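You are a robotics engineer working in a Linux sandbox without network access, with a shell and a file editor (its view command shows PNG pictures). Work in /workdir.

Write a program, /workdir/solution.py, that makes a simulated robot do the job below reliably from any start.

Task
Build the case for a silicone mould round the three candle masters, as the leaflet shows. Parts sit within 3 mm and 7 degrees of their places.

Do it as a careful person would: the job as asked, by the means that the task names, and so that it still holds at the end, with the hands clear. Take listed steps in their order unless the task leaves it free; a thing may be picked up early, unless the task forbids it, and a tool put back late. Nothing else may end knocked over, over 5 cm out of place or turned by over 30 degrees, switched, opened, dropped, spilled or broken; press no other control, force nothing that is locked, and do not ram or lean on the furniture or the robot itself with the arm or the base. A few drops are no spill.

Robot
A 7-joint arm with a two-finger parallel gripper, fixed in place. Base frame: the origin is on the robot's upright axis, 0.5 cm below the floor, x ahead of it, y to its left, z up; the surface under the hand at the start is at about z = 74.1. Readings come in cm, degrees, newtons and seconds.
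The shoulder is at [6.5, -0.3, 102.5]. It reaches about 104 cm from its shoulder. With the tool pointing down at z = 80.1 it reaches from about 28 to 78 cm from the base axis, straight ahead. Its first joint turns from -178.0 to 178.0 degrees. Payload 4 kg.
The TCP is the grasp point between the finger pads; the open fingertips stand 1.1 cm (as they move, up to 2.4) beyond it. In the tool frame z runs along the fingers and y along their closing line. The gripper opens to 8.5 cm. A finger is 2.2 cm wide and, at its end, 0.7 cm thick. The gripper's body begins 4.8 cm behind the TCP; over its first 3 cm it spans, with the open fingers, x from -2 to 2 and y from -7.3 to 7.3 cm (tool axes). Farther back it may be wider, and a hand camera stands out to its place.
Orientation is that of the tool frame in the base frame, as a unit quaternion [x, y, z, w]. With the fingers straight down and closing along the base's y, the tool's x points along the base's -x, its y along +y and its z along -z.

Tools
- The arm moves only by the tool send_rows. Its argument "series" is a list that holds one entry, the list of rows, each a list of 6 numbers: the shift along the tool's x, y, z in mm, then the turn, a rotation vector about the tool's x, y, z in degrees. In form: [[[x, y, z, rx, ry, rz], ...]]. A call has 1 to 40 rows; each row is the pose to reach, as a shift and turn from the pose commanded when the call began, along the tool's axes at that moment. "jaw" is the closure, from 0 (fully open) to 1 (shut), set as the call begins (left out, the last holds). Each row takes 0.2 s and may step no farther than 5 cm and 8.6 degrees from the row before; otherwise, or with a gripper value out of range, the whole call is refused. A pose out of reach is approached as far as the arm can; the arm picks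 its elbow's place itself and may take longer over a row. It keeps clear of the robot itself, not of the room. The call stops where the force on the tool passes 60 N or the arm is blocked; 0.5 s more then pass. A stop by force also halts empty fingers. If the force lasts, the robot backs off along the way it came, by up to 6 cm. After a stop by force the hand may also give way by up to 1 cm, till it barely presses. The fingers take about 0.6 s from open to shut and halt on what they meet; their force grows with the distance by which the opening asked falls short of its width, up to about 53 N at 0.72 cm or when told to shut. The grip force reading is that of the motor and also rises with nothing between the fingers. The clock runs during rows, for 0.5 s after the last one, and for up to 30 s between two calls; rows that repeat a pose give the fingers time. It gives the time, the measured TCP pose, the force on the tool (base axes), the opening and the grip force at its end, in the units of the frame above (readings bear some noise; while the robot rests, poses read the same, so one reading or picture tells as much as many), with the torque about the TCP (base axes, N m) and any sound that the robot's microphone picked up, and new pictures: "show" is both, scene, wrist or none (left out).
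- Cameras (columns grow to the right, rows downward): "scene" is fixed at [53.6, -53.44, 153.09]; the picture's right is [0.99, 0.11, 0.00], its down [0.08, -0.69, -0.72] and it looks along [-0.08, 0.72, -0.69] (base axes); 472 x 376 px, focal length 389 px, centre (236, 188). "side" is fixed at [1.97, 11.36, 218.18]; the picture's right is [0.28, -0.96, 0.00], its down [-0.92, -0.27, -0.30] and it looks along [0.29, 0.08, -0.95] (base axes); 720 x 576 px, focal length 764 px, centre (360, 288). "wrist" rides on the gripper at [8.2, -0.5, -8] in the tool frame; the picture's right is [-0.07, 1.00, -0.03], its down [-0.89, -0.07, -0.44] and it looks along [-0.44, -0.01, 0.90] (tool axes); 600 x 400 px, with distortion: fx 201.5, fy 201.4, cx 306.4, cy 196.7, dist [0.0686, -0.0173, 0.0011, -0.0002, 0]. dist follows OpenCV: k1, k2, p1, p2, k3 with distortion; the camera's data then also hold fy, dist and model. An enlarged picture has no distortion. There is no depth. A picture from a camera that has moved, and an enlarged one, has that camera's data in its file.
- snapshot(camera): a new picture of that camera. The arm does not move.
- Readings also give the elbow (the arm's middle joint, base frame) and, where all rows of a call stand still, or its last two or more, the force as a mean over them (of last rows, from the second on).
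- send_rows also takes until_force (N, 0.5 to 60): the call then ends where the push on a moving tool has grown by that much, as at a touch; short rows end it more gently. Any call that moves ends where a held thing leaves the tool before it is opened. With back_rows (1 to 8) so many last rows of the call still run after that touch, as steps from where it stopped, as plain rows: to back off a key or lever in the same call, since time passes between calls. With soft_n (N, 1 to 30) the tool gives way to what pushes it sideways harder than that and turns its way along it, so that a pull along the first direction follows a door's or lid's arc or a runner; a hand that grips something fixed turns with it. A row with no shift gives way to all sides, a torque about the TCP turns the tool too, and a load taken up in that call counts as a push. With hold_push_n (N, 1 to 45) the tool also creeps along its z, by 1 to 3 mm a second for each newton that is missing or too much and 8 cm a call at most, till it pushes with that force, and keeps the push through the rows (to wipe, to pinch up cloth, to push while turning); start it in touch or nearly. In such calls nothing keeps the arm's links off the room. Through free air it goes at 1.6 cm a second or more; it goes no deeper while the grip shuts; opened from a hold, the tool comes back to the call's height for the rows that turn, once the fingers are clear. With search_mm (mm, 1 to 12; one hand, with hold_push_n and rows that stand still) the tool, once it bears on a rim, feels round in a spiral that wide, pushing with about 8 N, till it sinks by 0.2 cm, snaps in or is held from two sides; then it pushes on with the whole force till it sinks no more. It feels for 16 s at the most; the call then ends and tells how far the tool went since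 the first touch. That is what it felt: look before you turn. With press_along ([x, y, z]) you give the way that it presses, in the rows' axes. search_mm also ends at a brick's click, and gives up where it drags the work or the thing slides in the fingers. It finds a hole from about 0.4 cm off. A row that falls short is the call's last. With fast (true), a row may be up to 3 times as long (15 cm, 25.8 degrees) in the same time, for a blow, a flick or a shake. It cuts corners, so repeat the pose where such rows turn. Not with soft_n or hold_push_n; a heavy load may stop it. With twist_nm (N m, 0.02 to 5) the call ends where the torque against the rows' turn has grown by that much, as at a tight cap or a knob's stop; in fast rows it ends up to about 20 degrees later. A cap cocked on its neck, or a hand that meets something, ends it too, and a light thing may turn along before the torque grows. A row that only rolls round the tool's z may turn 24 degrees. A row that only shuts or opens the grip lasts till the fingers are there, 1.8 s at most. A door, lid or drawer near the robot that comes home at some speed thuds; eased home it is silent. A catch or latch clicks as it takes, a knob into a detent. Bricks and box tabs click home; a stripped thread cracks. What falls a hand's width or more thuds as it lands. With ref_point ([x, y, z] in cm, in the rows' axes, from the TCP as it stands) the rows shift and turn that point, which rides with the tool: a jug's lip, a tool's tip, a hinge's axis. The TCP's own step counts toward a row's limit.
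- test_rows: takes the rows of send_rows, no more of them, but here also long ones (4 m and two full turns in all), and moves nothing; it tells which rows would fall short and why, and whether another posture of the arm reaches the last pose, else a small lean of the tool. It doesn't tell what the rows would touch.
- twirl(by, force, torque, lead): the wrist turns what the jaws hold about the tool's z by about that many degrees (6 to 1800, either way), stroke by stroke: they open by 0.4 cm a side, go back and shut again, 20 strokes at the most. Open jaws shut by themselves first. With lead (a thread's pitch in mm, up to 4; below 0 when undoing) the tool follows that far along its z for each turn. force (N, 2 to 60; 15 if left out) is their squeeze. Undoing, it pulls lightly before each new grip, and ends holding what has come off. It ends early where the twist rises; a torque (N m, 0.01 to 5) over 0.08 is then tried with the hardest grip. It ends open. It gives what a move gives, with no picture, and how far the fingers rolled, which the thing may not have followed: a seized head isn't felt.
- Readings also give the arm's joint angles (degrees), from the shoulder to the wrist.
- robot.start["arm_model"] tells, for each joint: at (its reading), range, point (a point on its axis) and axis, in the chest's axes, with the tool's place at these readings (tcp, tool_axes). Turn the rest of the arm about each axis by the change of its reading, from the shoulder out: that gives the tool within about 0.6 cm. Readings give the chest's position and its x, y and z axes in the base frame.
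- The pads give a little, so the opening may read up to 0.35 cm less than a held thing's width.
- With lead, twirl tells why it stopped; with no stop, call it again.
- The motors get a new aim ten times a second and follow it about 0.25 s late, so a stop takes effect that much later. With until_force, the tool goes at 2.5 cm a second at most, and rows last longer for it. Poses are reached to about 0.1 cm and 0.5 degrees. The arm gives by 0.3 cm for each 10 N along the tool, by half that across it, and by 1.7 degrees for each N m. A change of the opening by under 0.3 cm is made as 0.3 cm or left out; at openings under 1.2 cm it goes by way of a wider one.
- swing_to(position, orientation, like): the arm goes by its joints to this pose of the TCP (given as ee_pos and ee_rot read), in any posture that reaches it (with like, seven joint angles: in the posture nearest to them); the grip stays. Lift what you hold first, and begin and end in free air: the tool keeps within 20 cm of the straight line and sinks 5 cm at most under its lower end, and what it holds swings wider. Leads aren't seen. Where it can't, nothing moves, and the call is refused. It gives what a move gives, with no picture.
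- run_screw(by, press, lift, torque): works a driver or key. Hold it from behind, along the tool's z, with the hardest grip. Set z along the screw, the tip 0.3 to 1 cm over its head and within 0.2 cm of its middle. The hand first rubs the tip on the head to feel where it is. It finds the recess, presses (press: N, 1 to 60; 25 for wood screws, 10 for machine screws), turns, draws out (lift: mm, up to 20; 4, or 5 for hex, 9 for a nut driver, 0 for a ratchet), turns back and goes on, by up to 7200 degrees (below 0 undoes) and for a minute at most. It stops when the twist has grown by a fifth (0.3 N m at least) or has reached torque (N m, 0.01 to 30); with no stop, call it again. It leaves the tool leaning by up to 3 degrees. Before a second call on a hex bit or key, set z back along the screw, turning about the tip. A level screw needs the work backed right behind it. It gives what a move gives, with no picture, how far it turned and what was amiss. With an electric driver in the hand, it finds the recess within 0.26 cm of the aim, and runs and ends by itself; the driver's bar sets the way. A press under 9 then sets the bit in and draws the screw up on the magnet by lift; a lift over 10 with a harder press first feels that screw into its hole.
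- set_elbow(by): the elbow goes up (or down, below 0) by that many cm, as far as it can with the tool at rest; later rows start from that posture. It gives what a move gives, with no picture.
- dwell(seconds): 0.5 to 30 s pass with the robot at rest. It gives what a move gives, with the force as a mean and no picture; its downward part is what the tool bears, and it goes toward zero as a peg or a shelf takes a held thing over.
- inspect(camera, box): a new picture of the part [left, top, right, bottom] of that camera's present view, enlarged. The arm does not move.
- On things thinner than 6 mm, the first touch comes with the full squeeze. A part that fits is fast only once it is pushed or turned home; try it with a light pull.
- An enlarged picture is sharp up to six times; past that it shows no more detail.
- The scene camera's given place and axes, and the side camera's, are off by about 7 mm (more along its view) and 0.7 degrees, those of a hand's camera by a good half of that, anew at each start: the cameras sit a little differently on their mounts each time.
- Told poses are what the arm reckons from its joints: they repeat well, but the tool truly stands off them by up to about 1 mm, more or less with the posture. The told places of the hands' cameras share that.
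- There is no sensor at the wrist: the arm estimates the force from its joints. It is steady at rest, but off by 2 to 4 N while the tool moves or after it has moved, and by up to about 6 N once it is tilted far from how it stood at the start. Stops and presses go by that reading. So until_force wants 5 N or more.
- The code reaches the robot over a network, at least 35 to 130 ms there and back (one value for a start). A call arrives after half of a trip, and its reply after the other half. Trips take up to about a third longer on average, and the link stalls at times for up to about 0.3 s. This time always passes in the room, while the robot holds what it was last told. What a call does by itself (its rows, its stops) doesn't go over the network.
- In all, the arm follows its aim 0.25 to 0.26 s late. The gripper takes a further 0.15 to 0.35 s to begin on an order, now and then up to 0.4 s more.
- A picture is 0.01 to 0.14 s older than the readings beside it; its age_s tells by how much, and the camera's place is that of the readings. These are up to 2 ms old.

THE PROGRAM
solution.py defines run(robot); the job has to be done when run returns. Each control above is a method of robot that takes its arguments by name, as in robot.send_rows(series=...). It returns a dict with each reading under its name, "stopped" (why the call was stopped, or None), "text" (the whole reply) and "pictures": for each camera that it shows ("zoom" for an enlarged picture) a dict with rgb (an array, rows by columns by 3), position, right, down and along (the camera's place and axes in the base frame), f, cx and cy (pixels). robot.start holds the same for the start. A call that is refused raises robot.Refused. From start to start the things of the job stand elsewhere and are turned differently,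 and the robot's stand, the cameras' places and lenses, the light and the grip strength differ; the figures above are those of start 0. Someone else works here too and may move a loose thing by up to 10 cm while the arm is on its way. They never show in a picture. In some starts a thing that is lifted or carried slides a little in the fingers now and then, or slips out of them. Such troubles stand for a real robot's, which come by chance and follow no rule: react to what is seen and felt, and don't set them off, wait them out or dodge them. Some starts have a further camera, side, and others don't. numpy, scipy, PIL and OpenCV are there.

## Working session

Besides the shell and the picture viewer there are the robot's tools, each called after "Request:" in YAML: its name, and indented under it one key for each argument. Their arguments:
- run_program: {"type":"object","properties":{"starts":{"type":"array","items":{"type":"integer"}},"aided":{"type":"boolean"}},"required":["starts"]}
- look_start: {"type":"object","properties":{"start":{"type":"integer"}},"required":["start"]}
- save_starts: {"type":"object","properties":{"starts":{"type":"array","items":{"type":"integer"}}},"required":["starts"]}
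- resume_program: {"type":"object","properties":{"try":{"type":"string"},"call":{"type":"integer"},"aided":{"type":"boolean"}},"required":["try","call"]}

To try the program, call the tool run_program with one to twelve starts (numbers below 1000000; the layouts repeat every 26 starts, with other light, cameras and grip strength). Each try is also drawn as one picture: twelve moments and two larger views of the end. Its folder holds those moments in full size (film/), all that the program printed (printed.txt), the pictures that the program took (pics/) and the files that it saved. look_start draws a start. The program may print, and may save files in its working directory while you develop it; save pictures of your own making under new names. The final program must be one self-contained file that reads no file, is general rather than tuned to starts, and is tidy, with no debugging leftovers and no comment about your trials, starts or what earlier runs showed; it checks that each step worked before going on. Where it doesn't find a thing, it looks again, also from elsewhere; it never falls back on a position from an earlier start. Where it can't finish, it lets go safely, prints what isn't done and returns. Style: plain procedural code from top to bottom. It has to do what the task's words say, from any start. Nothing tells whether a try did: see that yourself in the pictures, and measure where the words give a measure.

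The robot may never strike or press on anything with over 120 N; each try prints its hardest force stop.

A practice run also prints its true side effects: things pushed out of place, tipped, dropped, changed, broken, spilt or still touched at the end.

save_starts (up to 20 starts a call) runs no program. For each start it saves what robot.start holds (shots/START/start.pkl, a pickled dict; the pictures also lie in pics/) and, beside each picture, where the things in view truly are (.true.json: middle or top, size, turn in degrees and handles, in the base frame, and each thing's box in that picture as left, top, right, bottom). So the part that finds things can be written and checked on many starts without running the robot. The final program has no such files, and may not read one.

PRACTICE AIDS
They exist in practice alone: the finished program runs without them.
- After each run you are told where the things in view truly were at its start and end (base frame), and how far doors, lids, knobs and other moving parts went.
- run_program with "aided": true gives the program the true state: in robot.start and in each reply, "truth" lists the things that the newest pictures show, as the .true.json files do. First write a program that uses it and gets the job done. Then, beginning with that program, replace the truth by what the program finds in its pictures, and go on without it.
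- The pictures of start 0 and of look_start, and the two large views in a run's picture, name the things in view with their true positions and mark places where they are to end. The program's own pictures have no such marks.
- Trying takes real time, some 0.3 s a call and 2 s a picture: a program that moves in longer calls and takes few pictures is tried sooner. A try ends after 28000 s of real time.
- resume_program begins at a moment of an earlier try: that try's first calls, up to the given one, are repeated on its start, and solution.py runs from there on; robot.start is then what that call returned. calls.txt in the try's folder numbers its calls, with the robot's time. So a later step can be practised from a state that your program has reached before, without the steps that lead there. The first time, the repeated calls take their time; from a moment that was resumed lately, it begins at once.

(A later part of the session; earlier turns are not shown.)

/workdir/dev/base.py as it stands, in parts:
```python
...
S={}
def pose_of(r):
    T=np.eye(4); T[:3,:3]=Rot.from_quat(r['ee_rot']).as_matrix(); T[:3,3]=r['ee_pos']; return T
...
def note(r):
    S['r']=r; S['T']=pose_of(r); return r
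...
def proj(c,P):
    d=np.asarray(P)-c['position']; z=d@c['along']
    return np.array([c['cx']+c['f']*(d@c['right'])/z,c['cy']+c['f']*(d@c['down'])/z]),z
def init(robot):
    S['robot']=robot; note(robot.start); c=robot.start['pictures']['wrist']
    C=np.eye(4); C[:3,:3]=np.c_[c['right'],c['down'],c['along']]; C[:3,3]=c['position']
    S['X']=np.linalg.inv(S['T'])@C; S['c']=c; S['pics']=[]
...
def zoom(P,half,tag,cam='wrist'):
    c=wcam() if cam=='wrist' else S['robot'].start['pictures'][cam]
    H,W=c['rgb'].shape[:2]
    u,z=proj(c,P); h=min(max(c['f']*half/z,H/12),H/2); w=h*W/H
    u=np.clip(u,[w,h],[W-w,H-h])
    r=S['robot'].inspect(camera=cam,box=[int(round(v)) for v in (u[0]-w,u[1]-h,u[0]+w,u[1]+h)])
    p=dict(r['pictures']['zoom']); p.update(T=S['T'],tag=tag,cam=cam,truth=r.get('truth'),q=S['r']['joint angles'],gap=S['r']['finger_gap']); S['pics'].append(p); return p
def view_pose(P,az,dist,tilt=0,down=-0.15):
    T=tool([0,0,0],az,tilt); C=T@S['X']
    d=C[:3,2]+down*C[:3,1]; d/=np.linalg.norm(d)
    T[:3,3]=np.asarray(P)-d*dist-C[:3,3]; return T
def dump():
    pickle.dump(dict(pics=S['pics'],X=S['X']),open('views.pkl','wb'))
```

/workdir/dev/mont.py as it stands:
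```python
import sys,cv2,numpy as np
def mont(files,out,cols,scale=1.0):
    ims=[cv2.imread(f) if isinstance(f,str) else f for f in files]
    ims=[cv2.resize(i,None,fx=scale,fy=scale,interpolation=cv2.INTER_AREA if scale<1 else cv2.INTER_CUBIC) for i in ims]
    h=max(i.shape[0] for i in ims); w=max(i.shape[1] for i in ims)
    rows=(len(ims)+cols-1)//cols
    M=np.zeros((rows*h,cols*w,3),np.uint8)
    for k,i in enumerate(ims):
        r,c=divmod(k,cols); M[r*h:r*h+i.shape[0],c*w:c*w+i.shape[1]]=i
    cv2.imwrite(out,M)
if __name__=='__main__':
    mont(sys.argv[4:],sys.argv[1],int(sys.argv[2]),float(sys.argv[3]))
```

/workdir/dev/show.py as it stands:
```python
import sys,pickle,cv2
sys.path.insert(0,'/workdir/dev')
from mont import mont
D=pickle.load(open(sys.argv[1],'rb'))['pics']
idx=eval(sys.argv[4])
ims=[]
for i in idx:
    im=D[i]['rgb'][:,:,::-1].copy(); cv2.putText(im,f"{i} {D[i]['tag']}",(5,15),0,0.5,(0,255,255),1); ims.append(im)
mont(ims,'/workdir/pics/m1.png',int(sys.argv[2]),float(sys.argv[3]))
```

View /workdir/pics/m1.png

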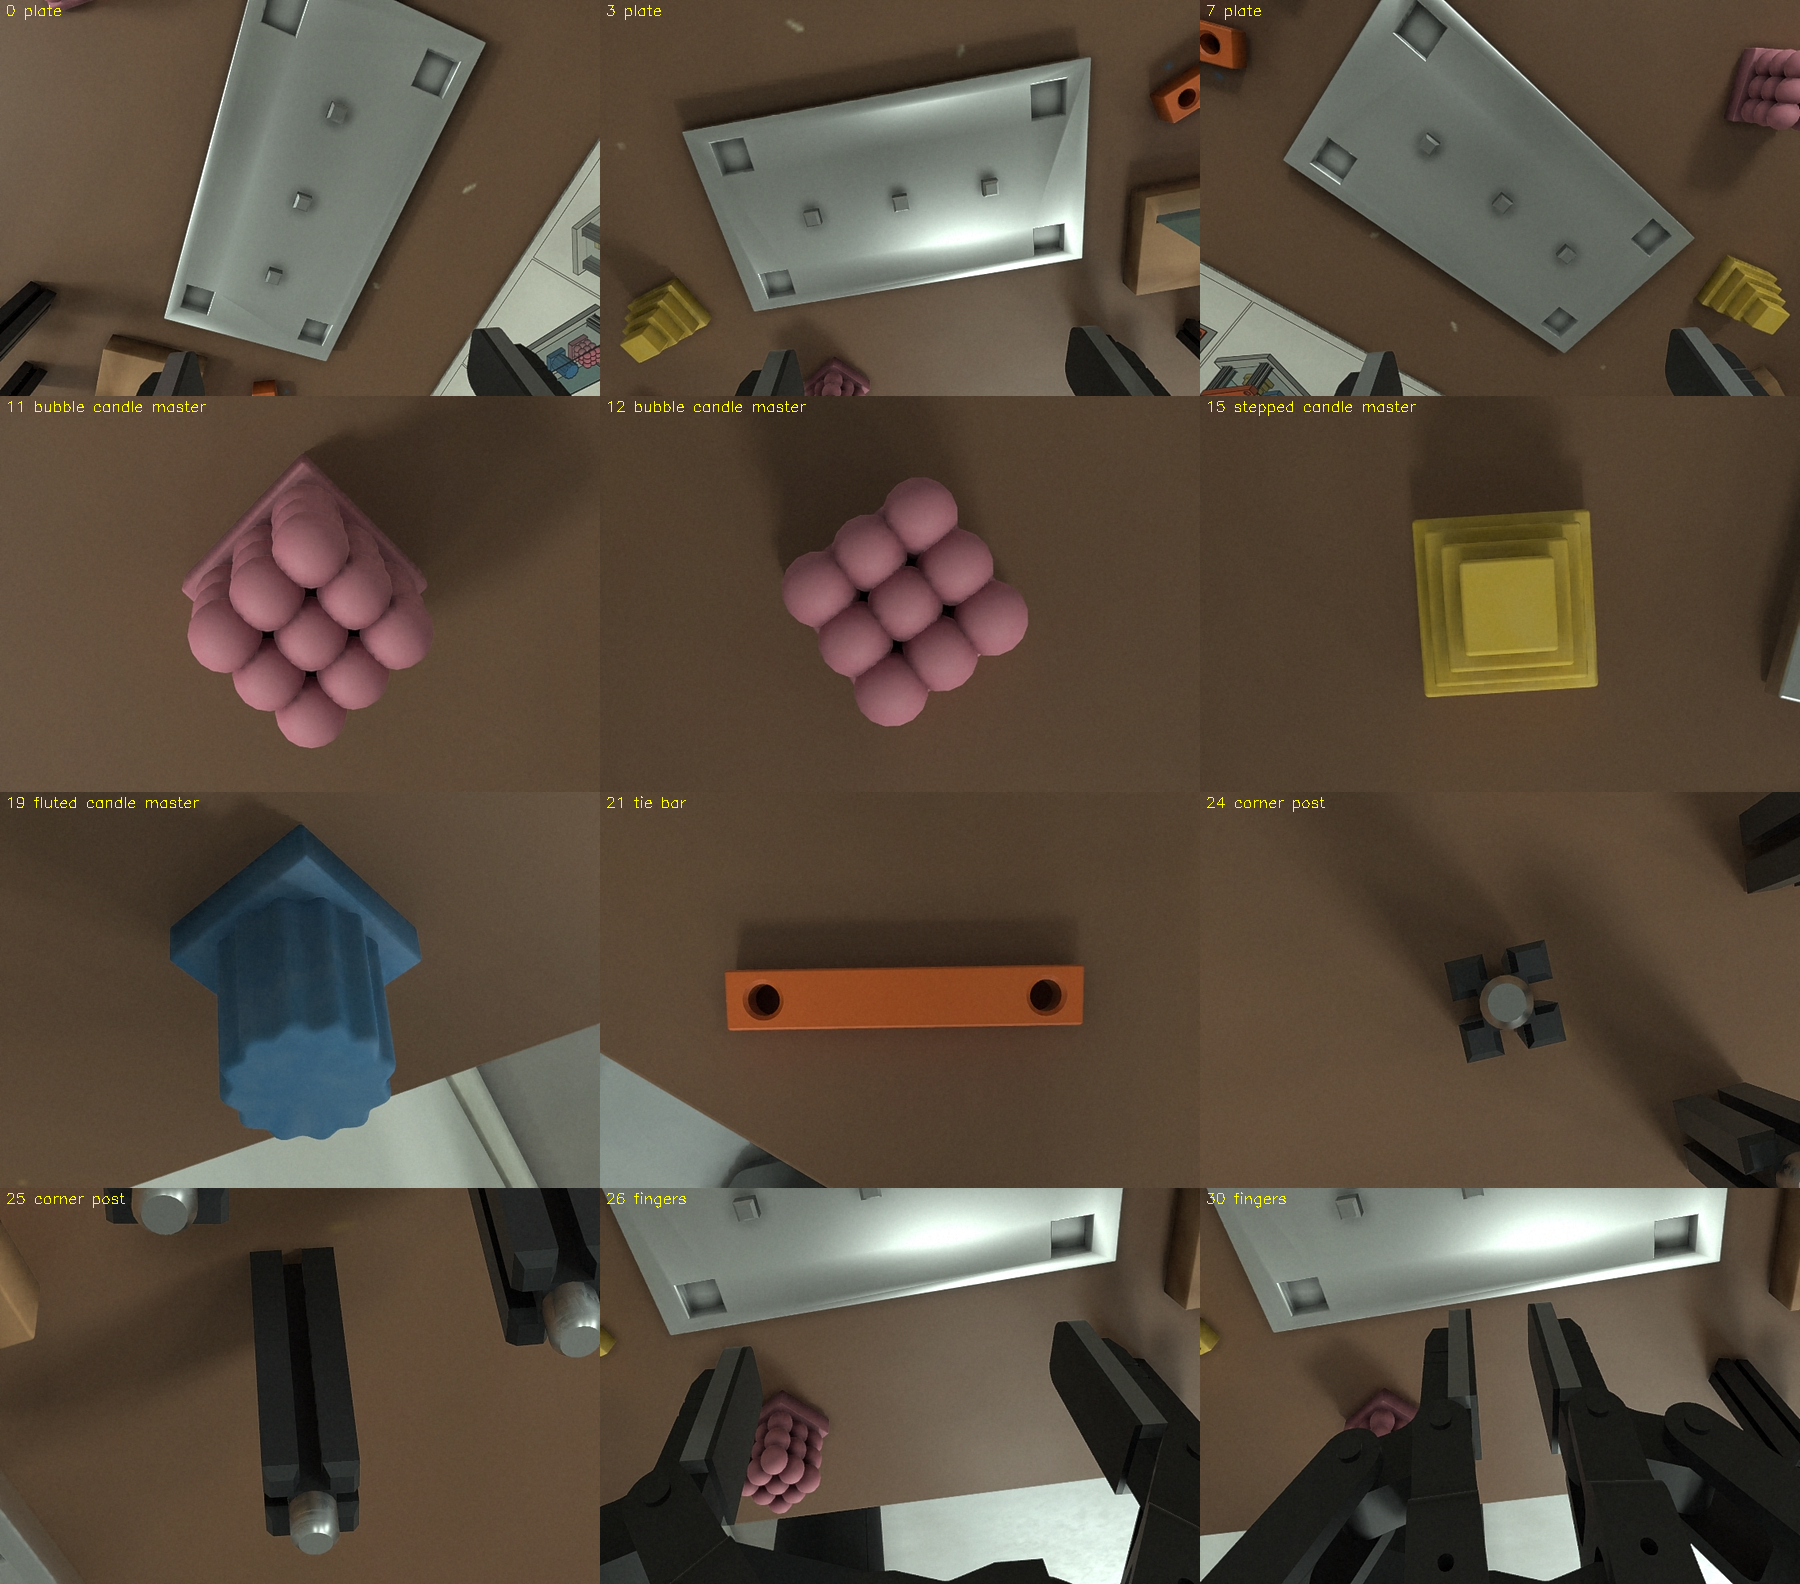

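```bash
cd /workdir
cat > dev/vis.py <<'E'
import numpy as np, cv2
from scipy.spatial import ConvexHull
from scipy.spatial.transform import Rotation as Rot
from scipy.optimize import least_squares

def frame(p=(0,0,0),rv=(0,0,0)):
    T=np.eye(4); T[:3,:3]=Rot.from_rotvec(rv,degrees=True).as_matrix(); T[:3,3]=p; return T
def apply(T,P): return np.asarray(P)@T[:3,:3].T+T[:3,3]
def slab(levels,x=0,y=0):
    return np.array([[x+i*a,y+j*b,z] for a,b,z in levels for i in(-1,1) for j in(-1,1)])
def box(a,b,z0,z1,x=0,y=0): return slab([(a,b,z0),(a,b,z1)],x,y)
def lathe(levels,x=0,y=0,n=16,ph=0):
    return np.array([[x+r*np.cos(t),y+r*np.sin(t),z] for r,z in levels for t in (np.arange(n)+ph)*2*np.pi/n])
def build(solids,step=0.25):
    planes=[];starts=[];E=[]
    for k,V in enumerate(solids):
        h=ConvexHull(V); eq=h.equations
        starts.append(sum(map(len,planes))); planes.append(eq[np.unique(eq.round(5)+0.0,axis=0,return_index=True)[1]])
        for i,nb in enumerate(h.neighbors):
            for c,j in enumerate(nb):
                if j>i and eq[i,:3]@eq[j,:3]<0.9999:
                    a,b=V[np.delete(h.simplices[i],c)]; L=np.linalg.norm(b-a); n=max(1,int(round(L/step)))
                    for t in (np.arange(n)+.5)/n: E.append([*(a+t*(b-a)),*((b-a)/L),*eq[i,:3],*eq[j,:3],k])
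    E=np.array(E)
    return dict(solids=solids,planes=np.vstack(planes),starts=np.array(starts),pts=E[:,:3],tan=E[:,3:6],n1=E[:,6:9],n2=E[:,9:12],own=E[:,12].astype(int))
def hits(m,o,D):
    """entry parameter of rays o+t*D (inf: none)"""
    num=-(m['planes'][:,:3]@o+m['planes'][:,3]); den=D@m['planes'][:,:3].T
    den=np.where(np.abs(den)<1e-12,1e-12,den); t=num/den
    tin=np.maximum.reduceat(np.where(den<0,t,-np.inf),m['starts'],axis=1)
    tout=np.minimum.reduceat(np.where(den>0,t,np.inf),m['starts'],axis=1)
    return np.where((tin<tout)&(tout>0),tin,np.inf).min(1)
def told(p):
    C=np.eye(4); U,_,Vt=np.linalg.svd(np.c_[p['right'],p['down'],p['along']]); C[:3,:3]=U@Vt; C[:3,3]=p['position']; return C
def pix(p,Q): return Q[:,:2]/Q[:,2:]*p['f']+[p['cx']-.5,p['cy']-.5]
def outline(m,p,M):
    """M: object->camera. returns idx, normals"""
    o=-M[:3,:3].T@M[:3,3]; d=o-m['pts']
    i=np.flatnonzero(((d*m['n1']).sum(1)>0)!=((d*m['n2']).sum(1)>0))
    Q=apply(M,m['pts'][i]); i=i[Q[:,2]>1]; Q=Q[Q[:,2]>1]
    u=pix(p,Q); t=pix(p,Q+0.01*m['tan'][i]@M[:3,:3].T)-u; t/=np.linalg.norm(t,axis=1)[:,None]+1e-12
    n=np.c_[t[:,1],-t[:,0]]; out=pix(p,Q+0.01*(m['n1'][i]+m['n2'][i])@M[:3,:3].T)-u
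    n*=np.sign((n*out).sum(1))[:,None]
    D=np.c_[Q[:,:2]+2.5*n*Q[:,2:]/p['f'],Q[:,2]]@M[:3,:3]
    H,W=p['rgb'].shape[:2]
    ok=np.isinf(hits(m,o,D))&(u[:,0]>3)&(u[:,1]>3)&(u[:,0]<W-4)&(u[:,1]<H-4)
    return i[ok],u[ok],n[ok]
def search(p,u,n,reach):
    if 'img' not in p: p['img']=cv2.GaussianBlur(p['rgb'].astype(np.float32),(0,0),0.7)
    s=np.arange(-reach-1,reach+1.01,0.5); t=np.c_[-n[:,1],n[:,0]]; prof=0
    for a in(-1.5,0,1.5):
        q=((u+a*t)[:,None]+s[None,:,None]*n[:,None]).astype(np.float32)
        prof=prof+cv2.remap(p['img'],q[...,0],q[...,1],cv2.INTER_LINEAR,borderMode=cv2.BORDER_REPLICATE)/3
    g=np.linalg.norm(prof[:,2:]-prof[:,:-2],axis=2); s=s[1:-1]
    pk=(g[:,1:-1]>=g[:,:-2])&(g[:,1:-1]>=g[:,2:])
    sc=np.where(pk,np.sqrt(g[:,1:-1])*np.exp(-.5*(s[1:-1]/reach)**2),0); k=sc.argmax(1)+1; r=np.arange(len(u))
    a,b,c=g[r,k-1],g[r,k],g[r,k+1]
    off=s[k]+0.5*np.clip((a-c)/(2*np.minimum(a-2*b+c,-1e-6)),-.5,.5)
    return u+off[:,None]*n,np.where(sc.max(1)>0,b,0)
def bundle(pics,x0,geom,prior,reaches=(20,12,6,3,3,3),thr=3):
    """geom(x)->(solids, [M per pic]); points ride on the solids' vertices"""
    x=np.array(x0,float); x0=x.copy()
    for reach in reaches:
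        sol,Ms=geom(x); m=build(sol); obs=[]
        V=np.vstack(sol); off=np.cumsum([0]+[len(s) for s in sol])
        for p,M in zip(pics,Ms):
            i,u,n=outline(m,p,M); v,g=search(p,u,n,reach); ok=g>thr; i=i[ok]
            A=[]
            for j in i:
                k=m['own'][j]; d=sol[k]-m['pts'][j]; al=d@m['tan'][j]; on=np.linalg.norm(d-al[:,None]*m['tan'][j],axis=1)<1e-6
                a=np.flatnonzero(on&(al<0))[0]; b=np.flatnonzero(on&(al>0))[0]; A.append((off[k]+a,off[k]+b,-al[a]/(al[b]-al[a])))
            A=np.array(A); obs.append((A[:,0].astype(int),A[:,1].astype(int),A[:,2:],v[ok],n[ok]))
        def res(x,split=False):
            sol,Ms=geom(x); V=np.vstack(sol)
            R=[((pix(p,apply(M,V[a]*(1-t)+V[b]*t))-v)*n).sum(1) for p,M,(a,b,t,v,n) in zip(pics,Ms,obs)]
            return R if split else np.concatenate(R+[np.repeat((x-x0)/prior/10,100)])
        x=least_squares(res,x,loss='cauchy',f_scale=max(0.4,reach/6)).x
    return x,res(x,True),obs
def draw(p,m,M,im=None):
    im=p['rgb'][:,:,::-1].copy() if im is None else im
    for q in outline(m,p,M)[1]: im[int(round(q[1])),int(round(q[0]))]=(0,255,0)
    return im
E
cat > dev/cal0.py <<'E'
import sys,pickle; sys.path.insert(0,'dev')
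from vis import *; from mont import mont
np.set_printoptions(precision=3,suppress=True,linewidth=150)
D=pickle.load(open('runs/004_start0/views.pkl','rb')); P=[p for p in D['pics'] if p['tag']=='plate']
Cs=[told(p) for p in P]
def geom(x):
    T=frame(x[:3],[0,0,x[3]]); Dd=frame(x[7:10],x[10:13])
    return [box(x[4],x[5],-x[6],0)],[np.linalg.inv(C@Dd)@T for C in Cs]
x,R,_=bundle(P,[61.6,24.3,75.7,-54,13.1,7.1,1.6,0,0,0,0,0,0],geom,np.ones(13)*10,reaches=(20,20,12,12,6,3,3))
print(x); print([(len(r),round(np.median(np.abs(r)),2)) for r in R])
sol,Ms=geom(x); m=build(sol); np.save('dev/D0.npy',frame(x[7:10],x[10:13]))
# rectified top views
out=[]
for p,M in zip(P,Ms):
    gx,gy=np.meshgrid(np.arange(-14,14,0.02)+.01,np.arange(-8,8,0.02)+.01); u=pix(p,apply(M,np.c_[gx.ravel(),gy.ravel(),0*gx.ravel()])).astype(np.float32).reshape(*gx.shape,2)
    out.append(cv2.remap(p['rgb'][:,:,::-1],u[...,0],u[...,1],cv2.INTER_CUBIC))
cv2.imwrite('pics/m1.png',np.median(out,0).astype(np.uint8))
for p,C in zip(P,Cs):
    Dd=frame(x[7:10],x[10:13])
    g=lambda y:(sol,[np.linalg.inv(C@Dd)@frame(y[:3],[0,0,y[3]])])
    y,R,_=bundle([p],x[:4],g,np.ones(4)*10,reaches=(3,3)); print(y-x[:4],np.median(np.abs(R[0])))
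E
python3 dev/cal0.py
```

```text
[ 61.593  24.39   75.623 -54.572  13.119   7.087  -0.113  -0.278  -0.21   -0.864  -0.05    0.282   0.722]
[(277, np.float64(0.1)), (261, np.float64(0.16)), (307, np.float64(0.16)), (326, np.float64(0.11)), (324, np.float64(0.18)), (290, np.float64(0.12)), (265, np.float64(0.07)), (302, np.float64(0.14)), (290, np.float64(0.12)), (322, np.float64(0.25)), (286, np.float64(0.17))]
[-0.001  0.007 -0.097 -0.004] 0.05394243613738935
[ 0.016 -0.016 -0.155  0.01 ] 0.0738587768033995
[ 0.026 -0.03  -0.114 -0.014] 0.08503537070822803
[-0.019 -0.006 -0.148 -0.01 ] 0.07350713130005415
[-0.003 -0.021 -0.102  0.009] 0.09049018422571106
[-0.006  0.014 -0.111  0.032] 0.0605782960739278
[ 0.01  -0.008 -0.112 -0.016] 0.05716584727262495
[ 0.005 -0.01  -0.087  0.005] 0.05434565241269257
[-0.002 -0.006 -0.123  0.009] 0.08879987169139142
[-0.021  0.031 -0.08  -0.005] 0.11167461483227302
[-0.021  0.014 -0.11   0.   ] 0.07562621715021703
```

View /workdir/pics/m1.png

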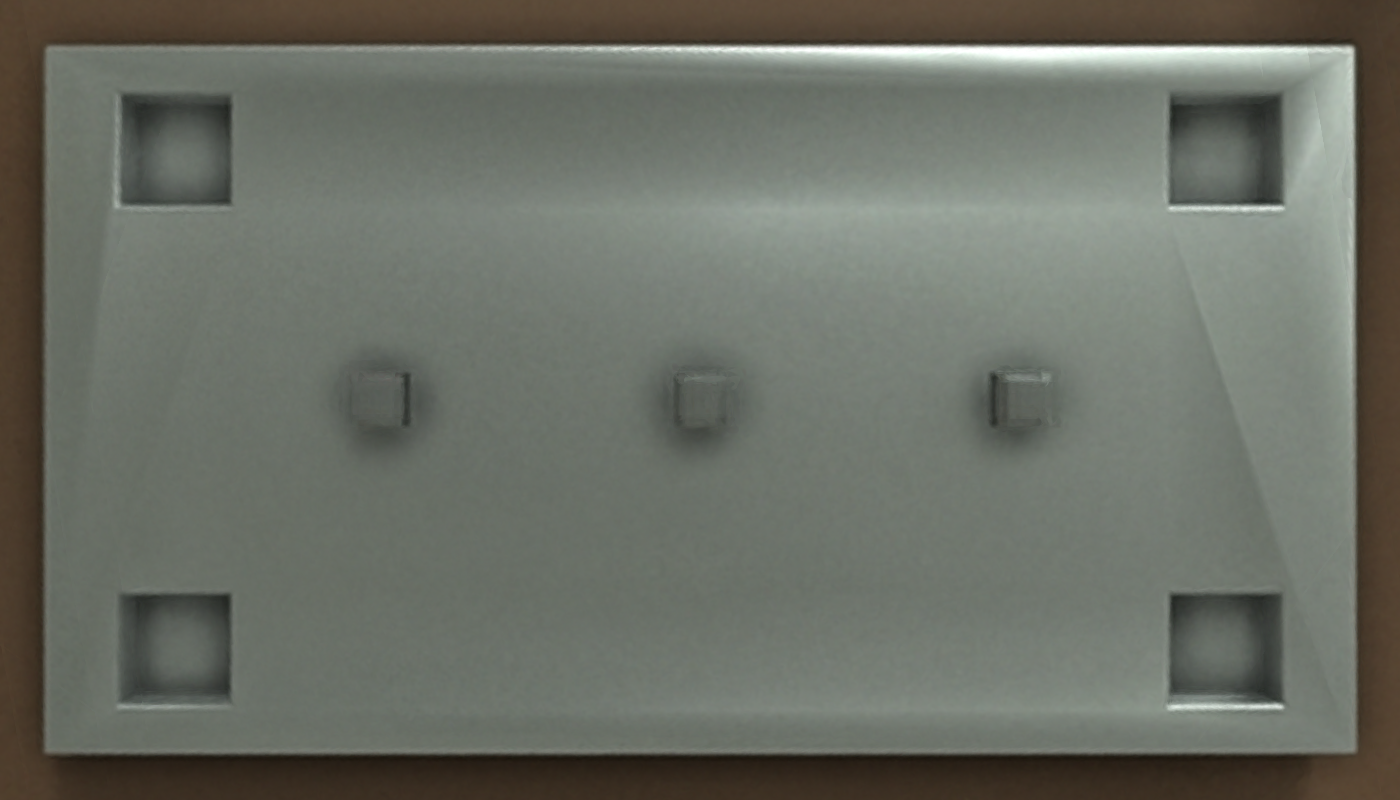

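```bash
cd /workdir; cat >> dev/base.py <<'E'
def ik(T):
    sh=np.array(S['robot'].start['chest position'])+[6,0,0]
    w=T[:3,3]-30.95*T[:3,2]-sh; a,b=42.08,31.43
    j1=np.arctan2(w[1],w[0]); d=np.linalg.norm(w)
    if d>72.8: return None
    j4=np.arccos((d*d-a*a-b*b)/(2*a*b)); j2=np.arctan2(np.hypot(*w[:2]),w[2])-np.arctan2(b*np.sin(j4),a+b*np.cos(j4))
    e=(Rot.from_euler('ZY',[j1,j2+j4]).inv()*Rot.from_matrix(T[:3,:3])).as_euler('ZYZ',degrees=True)
    return [*np.degrees([j1,j2,0,j4]),-e[0],e[1],(-e[2])%360-180]
def swing(T):
    q=ik(T); t0=time.time()
    if q is None: print('out of reach'); return False
    try: r=note(S['robot'].swing_to(position=T[:3,3].tolist(),orientation=Rot.from_matrix(T[:3,:3]).as_quat().tolist(),like=[float(v) for v in q]))
    except S['robot'].Refused as e:
        print('refused',e,np.round(q)); return False
    E=np.linalg.inv(T)@S['T']
    print('sw t=%.1f rt=%.1f'%(r['time_s'],time.time()-t0),'err',np.round(S['T'][:3,3]-T[:3,3],2),np.round(Rot.from_matrix(E[:3,:3]).as_rotvec(degrees=True),2),np.round(np.array(r['joint angles'])-q,1),r['stopped'])
    return True
E
cat dev/base.py - > solution.py <<'E'
def run(robot):
    init(robot); t0=time.time()
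    tr=robot.start['truth']
    g=lambda n:[t for t in tr if t['name']==n]
    P=np.array(g('mould case plate')[0]['centre'])
    for az,tilt,dist in [(126,0,34),(36,0,30),(-54,0,34),(-144,0,30),(36,30,30),(36,-15,30),(126,35,34),(-54,35,34)]:
        if swing(view_pose(P,az,dist,tilt,-.25)): zoom(P,15,'plate')
    print(S['r']['text'])
    for n in ['bubble candle master','stepped candle master','fluted candle master','tie bar','corner post','panel block']:
        t=g(n)[0]; P=np.array(t['centre']); a0=np.degrees(np.arctan2(P[1],P[0]-6))
        if n=='panel block': P[2]+=3
        for az,tilt,dist in [(a0+110,-30,30),(a0+70,-10,26),(a0+0,55,24),(a0-70,-30,30),(a0-130,-20,28)]:
            if swing(view_pose(P,az,dist,tilt)): zoom(P,7 if n=='tie bar' else 12 if n=='panel block' else 5 if n=='corner post' else 4,n)
    T=view_pose(g('mould case plate')[0]['centre'],30,22)
    swing(T)
    for d in [0,0,0,0.1,-0.1,0.3,-0.3,0.5,-0.5,1,-1,5,-5,5,-5,0,0]:
        r=robot.send_rows(series=[[[0,0,d,0,0,0]]])
        E=np.linalg.inv(T)@pose_of(r); print(d,np.round(E[:3,3]*10,2),np.round(Rot.from_matrix(E[:3,:3]).as_rotvec(degrees=True),2),r['force'])
    for b in ([-50,-50,100,50],[0,0,600,400],[100.5,50.2,200,350]):
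        try:
            r=robot.inspect(camera='wrist',box=b); p=r['pictures']['zoom']; print(b,p['f'],p['cx'],p['cy'],p['rgb'].shape)
        except robot.Refused as e: print(e)
    dump(); print(time.time()-t0)
E
```

```text
(no output)
```

Request:
run_program:
  starts: [0]
  aided: true

```text
start 0: the program crashed; ended at 52 s after 16 calls; force stops 0; side effects: none; picture: runs/005_start0/film.png
truly, at the start (base frame, cm): mould case plate middle [61.6, 24.3, 75.3], turned -54.0 degrees; corner post middle [56.6, 1.8, 78.5], turned -69.0 degrees; corner post middle [53.9, -4.7, 78.5], turned -68.0 degrees; corner post middle [61.7, -5.2, 78.5], turned -74.0 degrees; corner post middle [61.7, -17.0, 78.5], turned -42.0 degrees; bubble candle master middle [42.5, 21.5, 76.7], turned 72.0 degrees; fluted candle master middle [14.5, 56.3, 76.8], turned -39.0 degrees; stepped candle master middle [44.5, 37.0, 76.7], turned -37.0 degrees; long wall panel middle [43.4, 59.7, 78.0], turned 111.0 degrees; short wall panel middle [39.1, 58.0, 78.0], turned 111.0 degrees; tie bar middle [27.7, 37.9, 74.9], turned -113.0 degrees; long wall panel middle [74.5, -1.2, 78.0], turned 126.0 degrees; short wall panel middle [70.8, -3.9, 78.0], turned 126.0 degrees; tie bar middle [80.3, 8.3, 74.9], turned 62.0 degrees; panel block middle [41.3, 58.9, 75.1], turned -69.0 degrees
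truly, at the end (base frame, cm): mould case plate middle [61.6, 24.3, 75.3], turned -54.0 degrees; corner post middle [56.6, 1.8, 78.5], turned -69.0 degrees; corner post middle [53.9, -4.7, 78.5], turned -68.0 degrees; corner post middle [61.7, -5.2, 78.5], turned -74.0 degrees; corner post middle [61.7, -17.0, 78.5], turned -42.0 degrees; bubble candle master middle [42.5, 21.5, 76.7], turned 72.0 degrees; fluted candle master middle [14.5, 56.3, 76.8], turned -39.0 degrees; stepped candle master middle [44.5, 37.0, 76.7], turned -37.0 degrees; long wall panel middle [43.4, 59.7, 78.0], turned 111.0 degrees; short wall panel middle [39.1, 58.0, 78.0], turned 111.0 degrees; tie bar middle [27.7, 37.9, 74.9], turned -113.0 degrees; long wall panel middle [74.5, -1.2, 78.0], turned 126.0 degrees; short wall panel middle [70.8, -3.9, 78.0], turned 126.0 degrees; tie bar middle [80.3, 8.3, 74.9], turned 62.0 degrees; panel block middle [41.3, 58.9, 75.1], turned -69.0 degrees; panel block middle [72.6, -2.6, 75.1], turned -54.0 degrees
sw t=3.0 rt=1.3 err [-0.03 -0.06  0.02] [ 0.05  0.1  -0.25] [-0.3  0.1 -0.2 -0.3  0.   0.4  0.4] None
sw t=8.4 rt=2.2 err [-0.03 -0.05 -0.01] [ 0.25 -0.04 -0.25] [-0.4 -0.  -0.4  0.1  0.1 -0.   0.4] None
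sw t=13.8 rt=2.2 err [0.04 0.02 0.01] [ 0.1  -0.05 -0.25] [ 0.8  0.   2.3 -0.  -1.7 -0.   1.2] None
sw t=19.1 rt=2.1 err [ 0.03  0.04 -0.02] [ 0.07  0.14 -0.22] [ 1.3  0.1  3.6 -0.3 -2.6  0.3  1.6] None
sw t=31.1 rt=4.6 err [0.02 0.02 0.04] [ 0.12  0.   -0.01] [-2.8  0.1 -3.2 -0.3  2.7 -0.2 -2.4] None
out of reach
out of reach
sw t=40.3 rt=3.5 err [0.03 0.02 0.  ] [ 0.08 -0.08  0.28] [ 0.8 -0.1  2.3  0.  -1.6 -0.6  0.7] None
time_s: 40.3
ee_pos: [52.64, 36.52, 95.52]
ee_rot: [0.849, -0.435, 0.268, 0.135]
force: [-0.2, -2.9, 0.0]
torque: [0.33, -0.11, 0.16]
finger_gap: 8.53
gripper_force: 0.0
joint angles: [55.4, 49.8, 2.3, 56.2, 31.4, 86.4, -113.5]
elbow: [24.69, 26.21, 129.59]
chest position: [0.01, 0.02, 102.48]
chest axes: [[1.0, 0.0, 0.0], [0.0, 1.0, 0.0], [0.0, 0.0, 1.0]]
sw t=49.7 rt=3.8 err [ 0.02 -0.02 -0.  ] [-0.04  0.07 -0.03] [ 0.5  0.   1.1 -0.1 -0.5 -0.3  0.8] None
sw t=51.8 rt=0.9 err [-0.    0.03  0.01] [ 0.1  -0.09 -0.18] [-1.2  0.2 -1.6 -0.3  0.8  0.4 -0.4] None
solution.py:55: RuntimeWarning: invalid value encountered in arccos
  j4=np.arccos((d*d-a*a-b*b)/(2*a*b)); j2=np.arctan2(np.hypot(*w[:2]),w[2])-np.arctan2(b*np.sin(j4),a+b*np.cos(j4))
Traceback (most recent call last):
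  File "solution.py", line 79, in run
    if swing(view_pose(P,az,dist,tilt)): zoom(P,7 if n=='tie bar' else 12 if n=='panel block' else 5 if n=='corner post' else 4,n)
       ~~~~~^^^^^^^^^^^^^^^^^^^^^^^^^^^
  File "solution.py", line 59, in swing
    q=ik(T); t0=time.time()
  File "solution.py", line 56, in ik
    e=(Rot.from_euler('ZY',[j1,j2+j4]).inv()*Rot.from_matrix(T[:3,:3])).as_euler('ZYZ',degrees=True)
       ~~~~~~~~~~~~~~~~~~~~~~~~~~~~~~~~~~~~~^~~~~~~~~~~~~~~~~~~~~~~~~~
  File "scipy/spatial/transform/_rotation.pyx", line 2692, in scipy.spatial.transform._rotation.Rotation.__mul__
  File "scipy/spatial/transform/_rotation.pyx", line 870, in scipy.spatial.transform._rotation.Rotation.__init__
ValueError: Found zero norm quaternions in `quat`.
```

```bash
cd /workdir; sed -i 's/if d>72.8: return None/if d>72.8 or d<27: return None/' dev/base.py solution.py; sed -i 's/(a0+0,55,24)/(a0+0,-25,30)/; s/(36,-15,30),(126,35,34)/(36,-5,30),(100,35,34)/' solution.py
```

```text
(no output)
```

Request:
run_program:
  starts: [0]
  aided: true

```text
start 0: the program ran to its end; ended at 197 s after 84 calls; force stops 0; side effects: none; picture: runs/006_start0/film.png
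truly, at the start (base frame, cm): mould case plate middle [61.6, 24.3, 75.3], turned -54.0 degrees; corner post middle [56.6, 1.8, 78.5], turned -69.0 degrees; corner post middle [53.9, -4.7, 78.5], turned -68.0 degrees; corner post middle [61.7, -5.2, 78.5], turned -74.0 degrees; corner post middle [61.7, -17.0, 78.5], turned -42.0 degrees; bubble candle master middle [42.5, 21.5, 76.7], turned 72.0 degrees; fluted candle master middle [14.5, 56.3, 76.8], turned -39.0 degrees; stepped candle master middle [44.5, 37.0, 76.7], turned -37.0 degrees; long wall panel middle [43.4, 59.7, 78.0], turned 111.0 degrees; short wall panel middle [39.1, 58.0, 78.0], turned 111.0 degrees; tie bar middle [27.7, 37.9, 74.9], turned -113.0 degrees; long wall panel middle [74.5, -1.2, 78.0], turned 126.0 degrees; short wall panel middle [70.8, -3.9, 78.0], turned 126.0 degrees; tie bar middle [80.3, 8.3, 74.9], turned 62.0 degrees; panel block middle [41.3, 58.9, 75.1], turned -69.0 degrees
truly, at the end (base frame, cm): mould case plate middle [61.6, 24.3, 75.3], turned -54.0 degrees; corner post middle [56.6, 1.8, 78.5], turned -69.0 degrees; corner post middle [53.9, -4.7, 78.5], turned -68.0 degrees; corner post middle [61.7, -5.2, 78.5], turned -74.0 degrees; corner post middle [61.7, -17.0, 78.5], turned -42.0 degrees; bubble candle master middle [42.5, 21.5, 76.7], turned 72.0 degrees; fluted candle master middle [14.5, 56.3, 76.8], turned -39.0 degrees; stepped candle master middle [44.5, 37.0, 76.7], turned -37.0 degrees; long wall panel middle [43.4, 59.7, 78.0], turned 111.0 degrees; short wall panel middle [39.1, 58.0, 78.0], turned 111.0 degrees; tie bar middle [27.7, 37.9, 74.9], turned -113.0 degrees; long wall panel middle [74.5, -1.2, 78.0], turned 126.0 degrees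; short wall panel middle [70.8, -3.9, 78.0], turned 126.0 degrees; tie bar middle [80.3, 8.3, 74.9], turned 62.0 degrees; leaflet middle [83.4, 42.1, 87.1], turned -53.0 degrees; panel block middle [72.6, -2.6, 75.1], turned -54.0 degrees
  0.9  0.1 -0.7  0.2  0.8] None
sw t=123.9 rt=3.0 err [-0.02 -0.03  0.04] [0.01 0.12 0.06] [-2.1  0.  -2.6 -0.2  1.   0.7 -0.8] None
sw t=126.2 rt=0.8 err [ 0.03 -0.01 -0.02] [ 0.11 -0.16  0.19] [-0.1  0.2  0.1 -0.3 -0.   0.3  0. ] None
sw t=129.8 rt=1.3 err [-0.   -0.04  0.  ] [-0.09  0.1   0.11] [ 0.3 -0.2  1.4  0.2 -0.8 -0.1  0.5] None
sw t=132.7 rt=1.0 err [ 0.   -0.07 -0.06] [0.15 0.11 0.14] [-0.4 -0.1 -0.3  0.4  0.2 -0.4  0.1] None
sw t=135.9 rt=1.1 err [ 0.03  0.01 -0.01] [-0.02 -0.04  0.27] [-0.2  0.   0.  -0.1  0.   0.1 -0.1] None
sw t=144.4 rt=2.9 err [-0.    0.   -0.06] [ 0.14 -0.12  0.14] [-1.4  0.2 -2.1 -0.1  1.   0.5 -0.9] None
sw t=146.4 rt=0.7 err [ 0.05 -0.03  0.04] [ 0.14  0.04 -0.17] [ 0.1  0.   0.6 -0.3 -0.5  0.1  0.7] None
out of reach
sw t=152.6 rt=2.0 err [-0.01 -0.01  0.01] [-0.2   0.22  0.06] [ 0.7 -0.   2.1  0.  -1.2  0.3  0.8] None
sw t=156.0 rt=1.2 err [-0.03 -0.01  0.03] [-0.01 -0.25 -0.15] [ 1.4 -0.2  2.3  0.2 -1.3  0.3  1.6] None
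sw t=165.8 rt=3.4 err [ 0.02 -0.04  0.01] [ 0.05 -0.17  0.11] [-0.2  0.  -0.6 -0.1  0.7  0.2 -0.2] None
out of reach
out of reach
out of reach
sw t=176.3 rt=3.6 err [-0.    0.04  0.02] [0.05 0.2  0.14] [ 0.8  0.1  1.7 -0.2 -1.1  0.5  0.6] None
sw t=183.1 rt=2.3 err [-0.01 -0.02 -0.07] [-0.22 -0.06  0.09] [-0.5  0.1 -1.   0.   1.  -0.1 -0.6] None
0 [-0.07  0.1   0.31] [-0.22 -0.06  0.09] [0.6, -0.6, 1.1]
0 [-0.07  0.1   0.41] [-0.22 -0.06  0.09] [0.7, -0.5, 1.0]
0 [-0.07  0.1   0.41] [-0.22 -0.06  0.09] [0.6, -0.6, 1.0]
0.1 [-0.07  0.1   0.41] [-0.22 -0.06  0.09] [0.6, -0.5, 1.0]
-0.1 [-0.07  0.1   0.41] [-0.22 -0.06  0.09] [0.6, -0.5, 1.0]
0.3 [-0.07  0.1   0.41] [-0.22 -0.06  0.09] [0.6, -0.5, 1.0]
-0.3 [-0.07  0.1   0.41] [-0.22 -0.06  0.09] [0.6, -0.5, 1.0]
0.5 [-0.07  0.1   0.41] [-0.22 -0.06  0.09] [0.6, -0.5, 1.0]
-0.5 [-0.07  0.1   0.41] [-0.22 -0.06  0.09] [0.6, -0.5, 1.0]
1 [-0.31  0.31  1.41] [-0.22 -0.06  0.09] [0.5, -0.8, 1.1]
-1 [-0.21  0.14  0.31] [-0.22 -0.06  0.09] [0.4, -0.4, 0.6]
5 [0.24 0.17 5.21] [-0.22 -0.06  0.09] [0.4, -0.6, 0.5]
-5 [ 0.01  0.15 -0.39] [-0.22 -0.06  0.09] [-0.6, -1.7, -0.1]
5 [ 0.39 -0.09  4.81] [-0.22 -0.06  0.09] [0.5, -1.9, 2.0]
-5 [-0.02  0.02 -0.09] [-0.22 -0.06  0.09] [0.6, -1.1, 0.9]
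0 [-0.02  0.02  0.21] [-0.22 -0.06  0.09] [0.7, -1.1, 0.9]
0 [-0.02  0.02  0.31] [-0.22 -0.06  0.09] [0.6, -1.1, 0.8]
-50 is not a number from 0 to 600
[0, 0, 600, 400] 208.7 305.1 195.2 (396, 600, 3)
[100.5, 50.2, 200, 350] 277.3 405.2 193.9 (396, 600, 3)
89.92609906196594
```

```bash
cd /workdir
python3 -c "
import pickle
D=pickle.load(open('runs/006_start0/views.pkl','rb'))['pics']
print([(i,p['tag'][:7]) for i,p in enumerate(D)])"; python3 dev/show.py runs/006_start0/views.pkl 3 1 "[5,8,13,17,22,26,28,-2,-1]"
```

```text
[(0, 'plate'), (1, 'plate'), (2, 'plate'), (3, 'plate'), (4, 'plate'), (5, 'plate'), (6, 'plate'), (7, 'plate'), (8, 'bubble '), (9, 'bubble '), (10, 'bubble '), (11, 'bubble '), (12, 'bubble '), (13, 'stepped'), (14, 'stepped'), (15, 'stepped'), (16, 'stepped'), (17, 'fluted '), (18, 'fluted '), (19, 'fluted '), (20, 'tie bar'), (21, 'tie bar'), (22, 'tie bar'), (23, 'tie bar'), (24, 'tie bar'), (25, 'corner '), (26, 'corner '), (27, 'corner '), (28, 'corner '), (29, 'panel b'), (30, 'panel b')]
```

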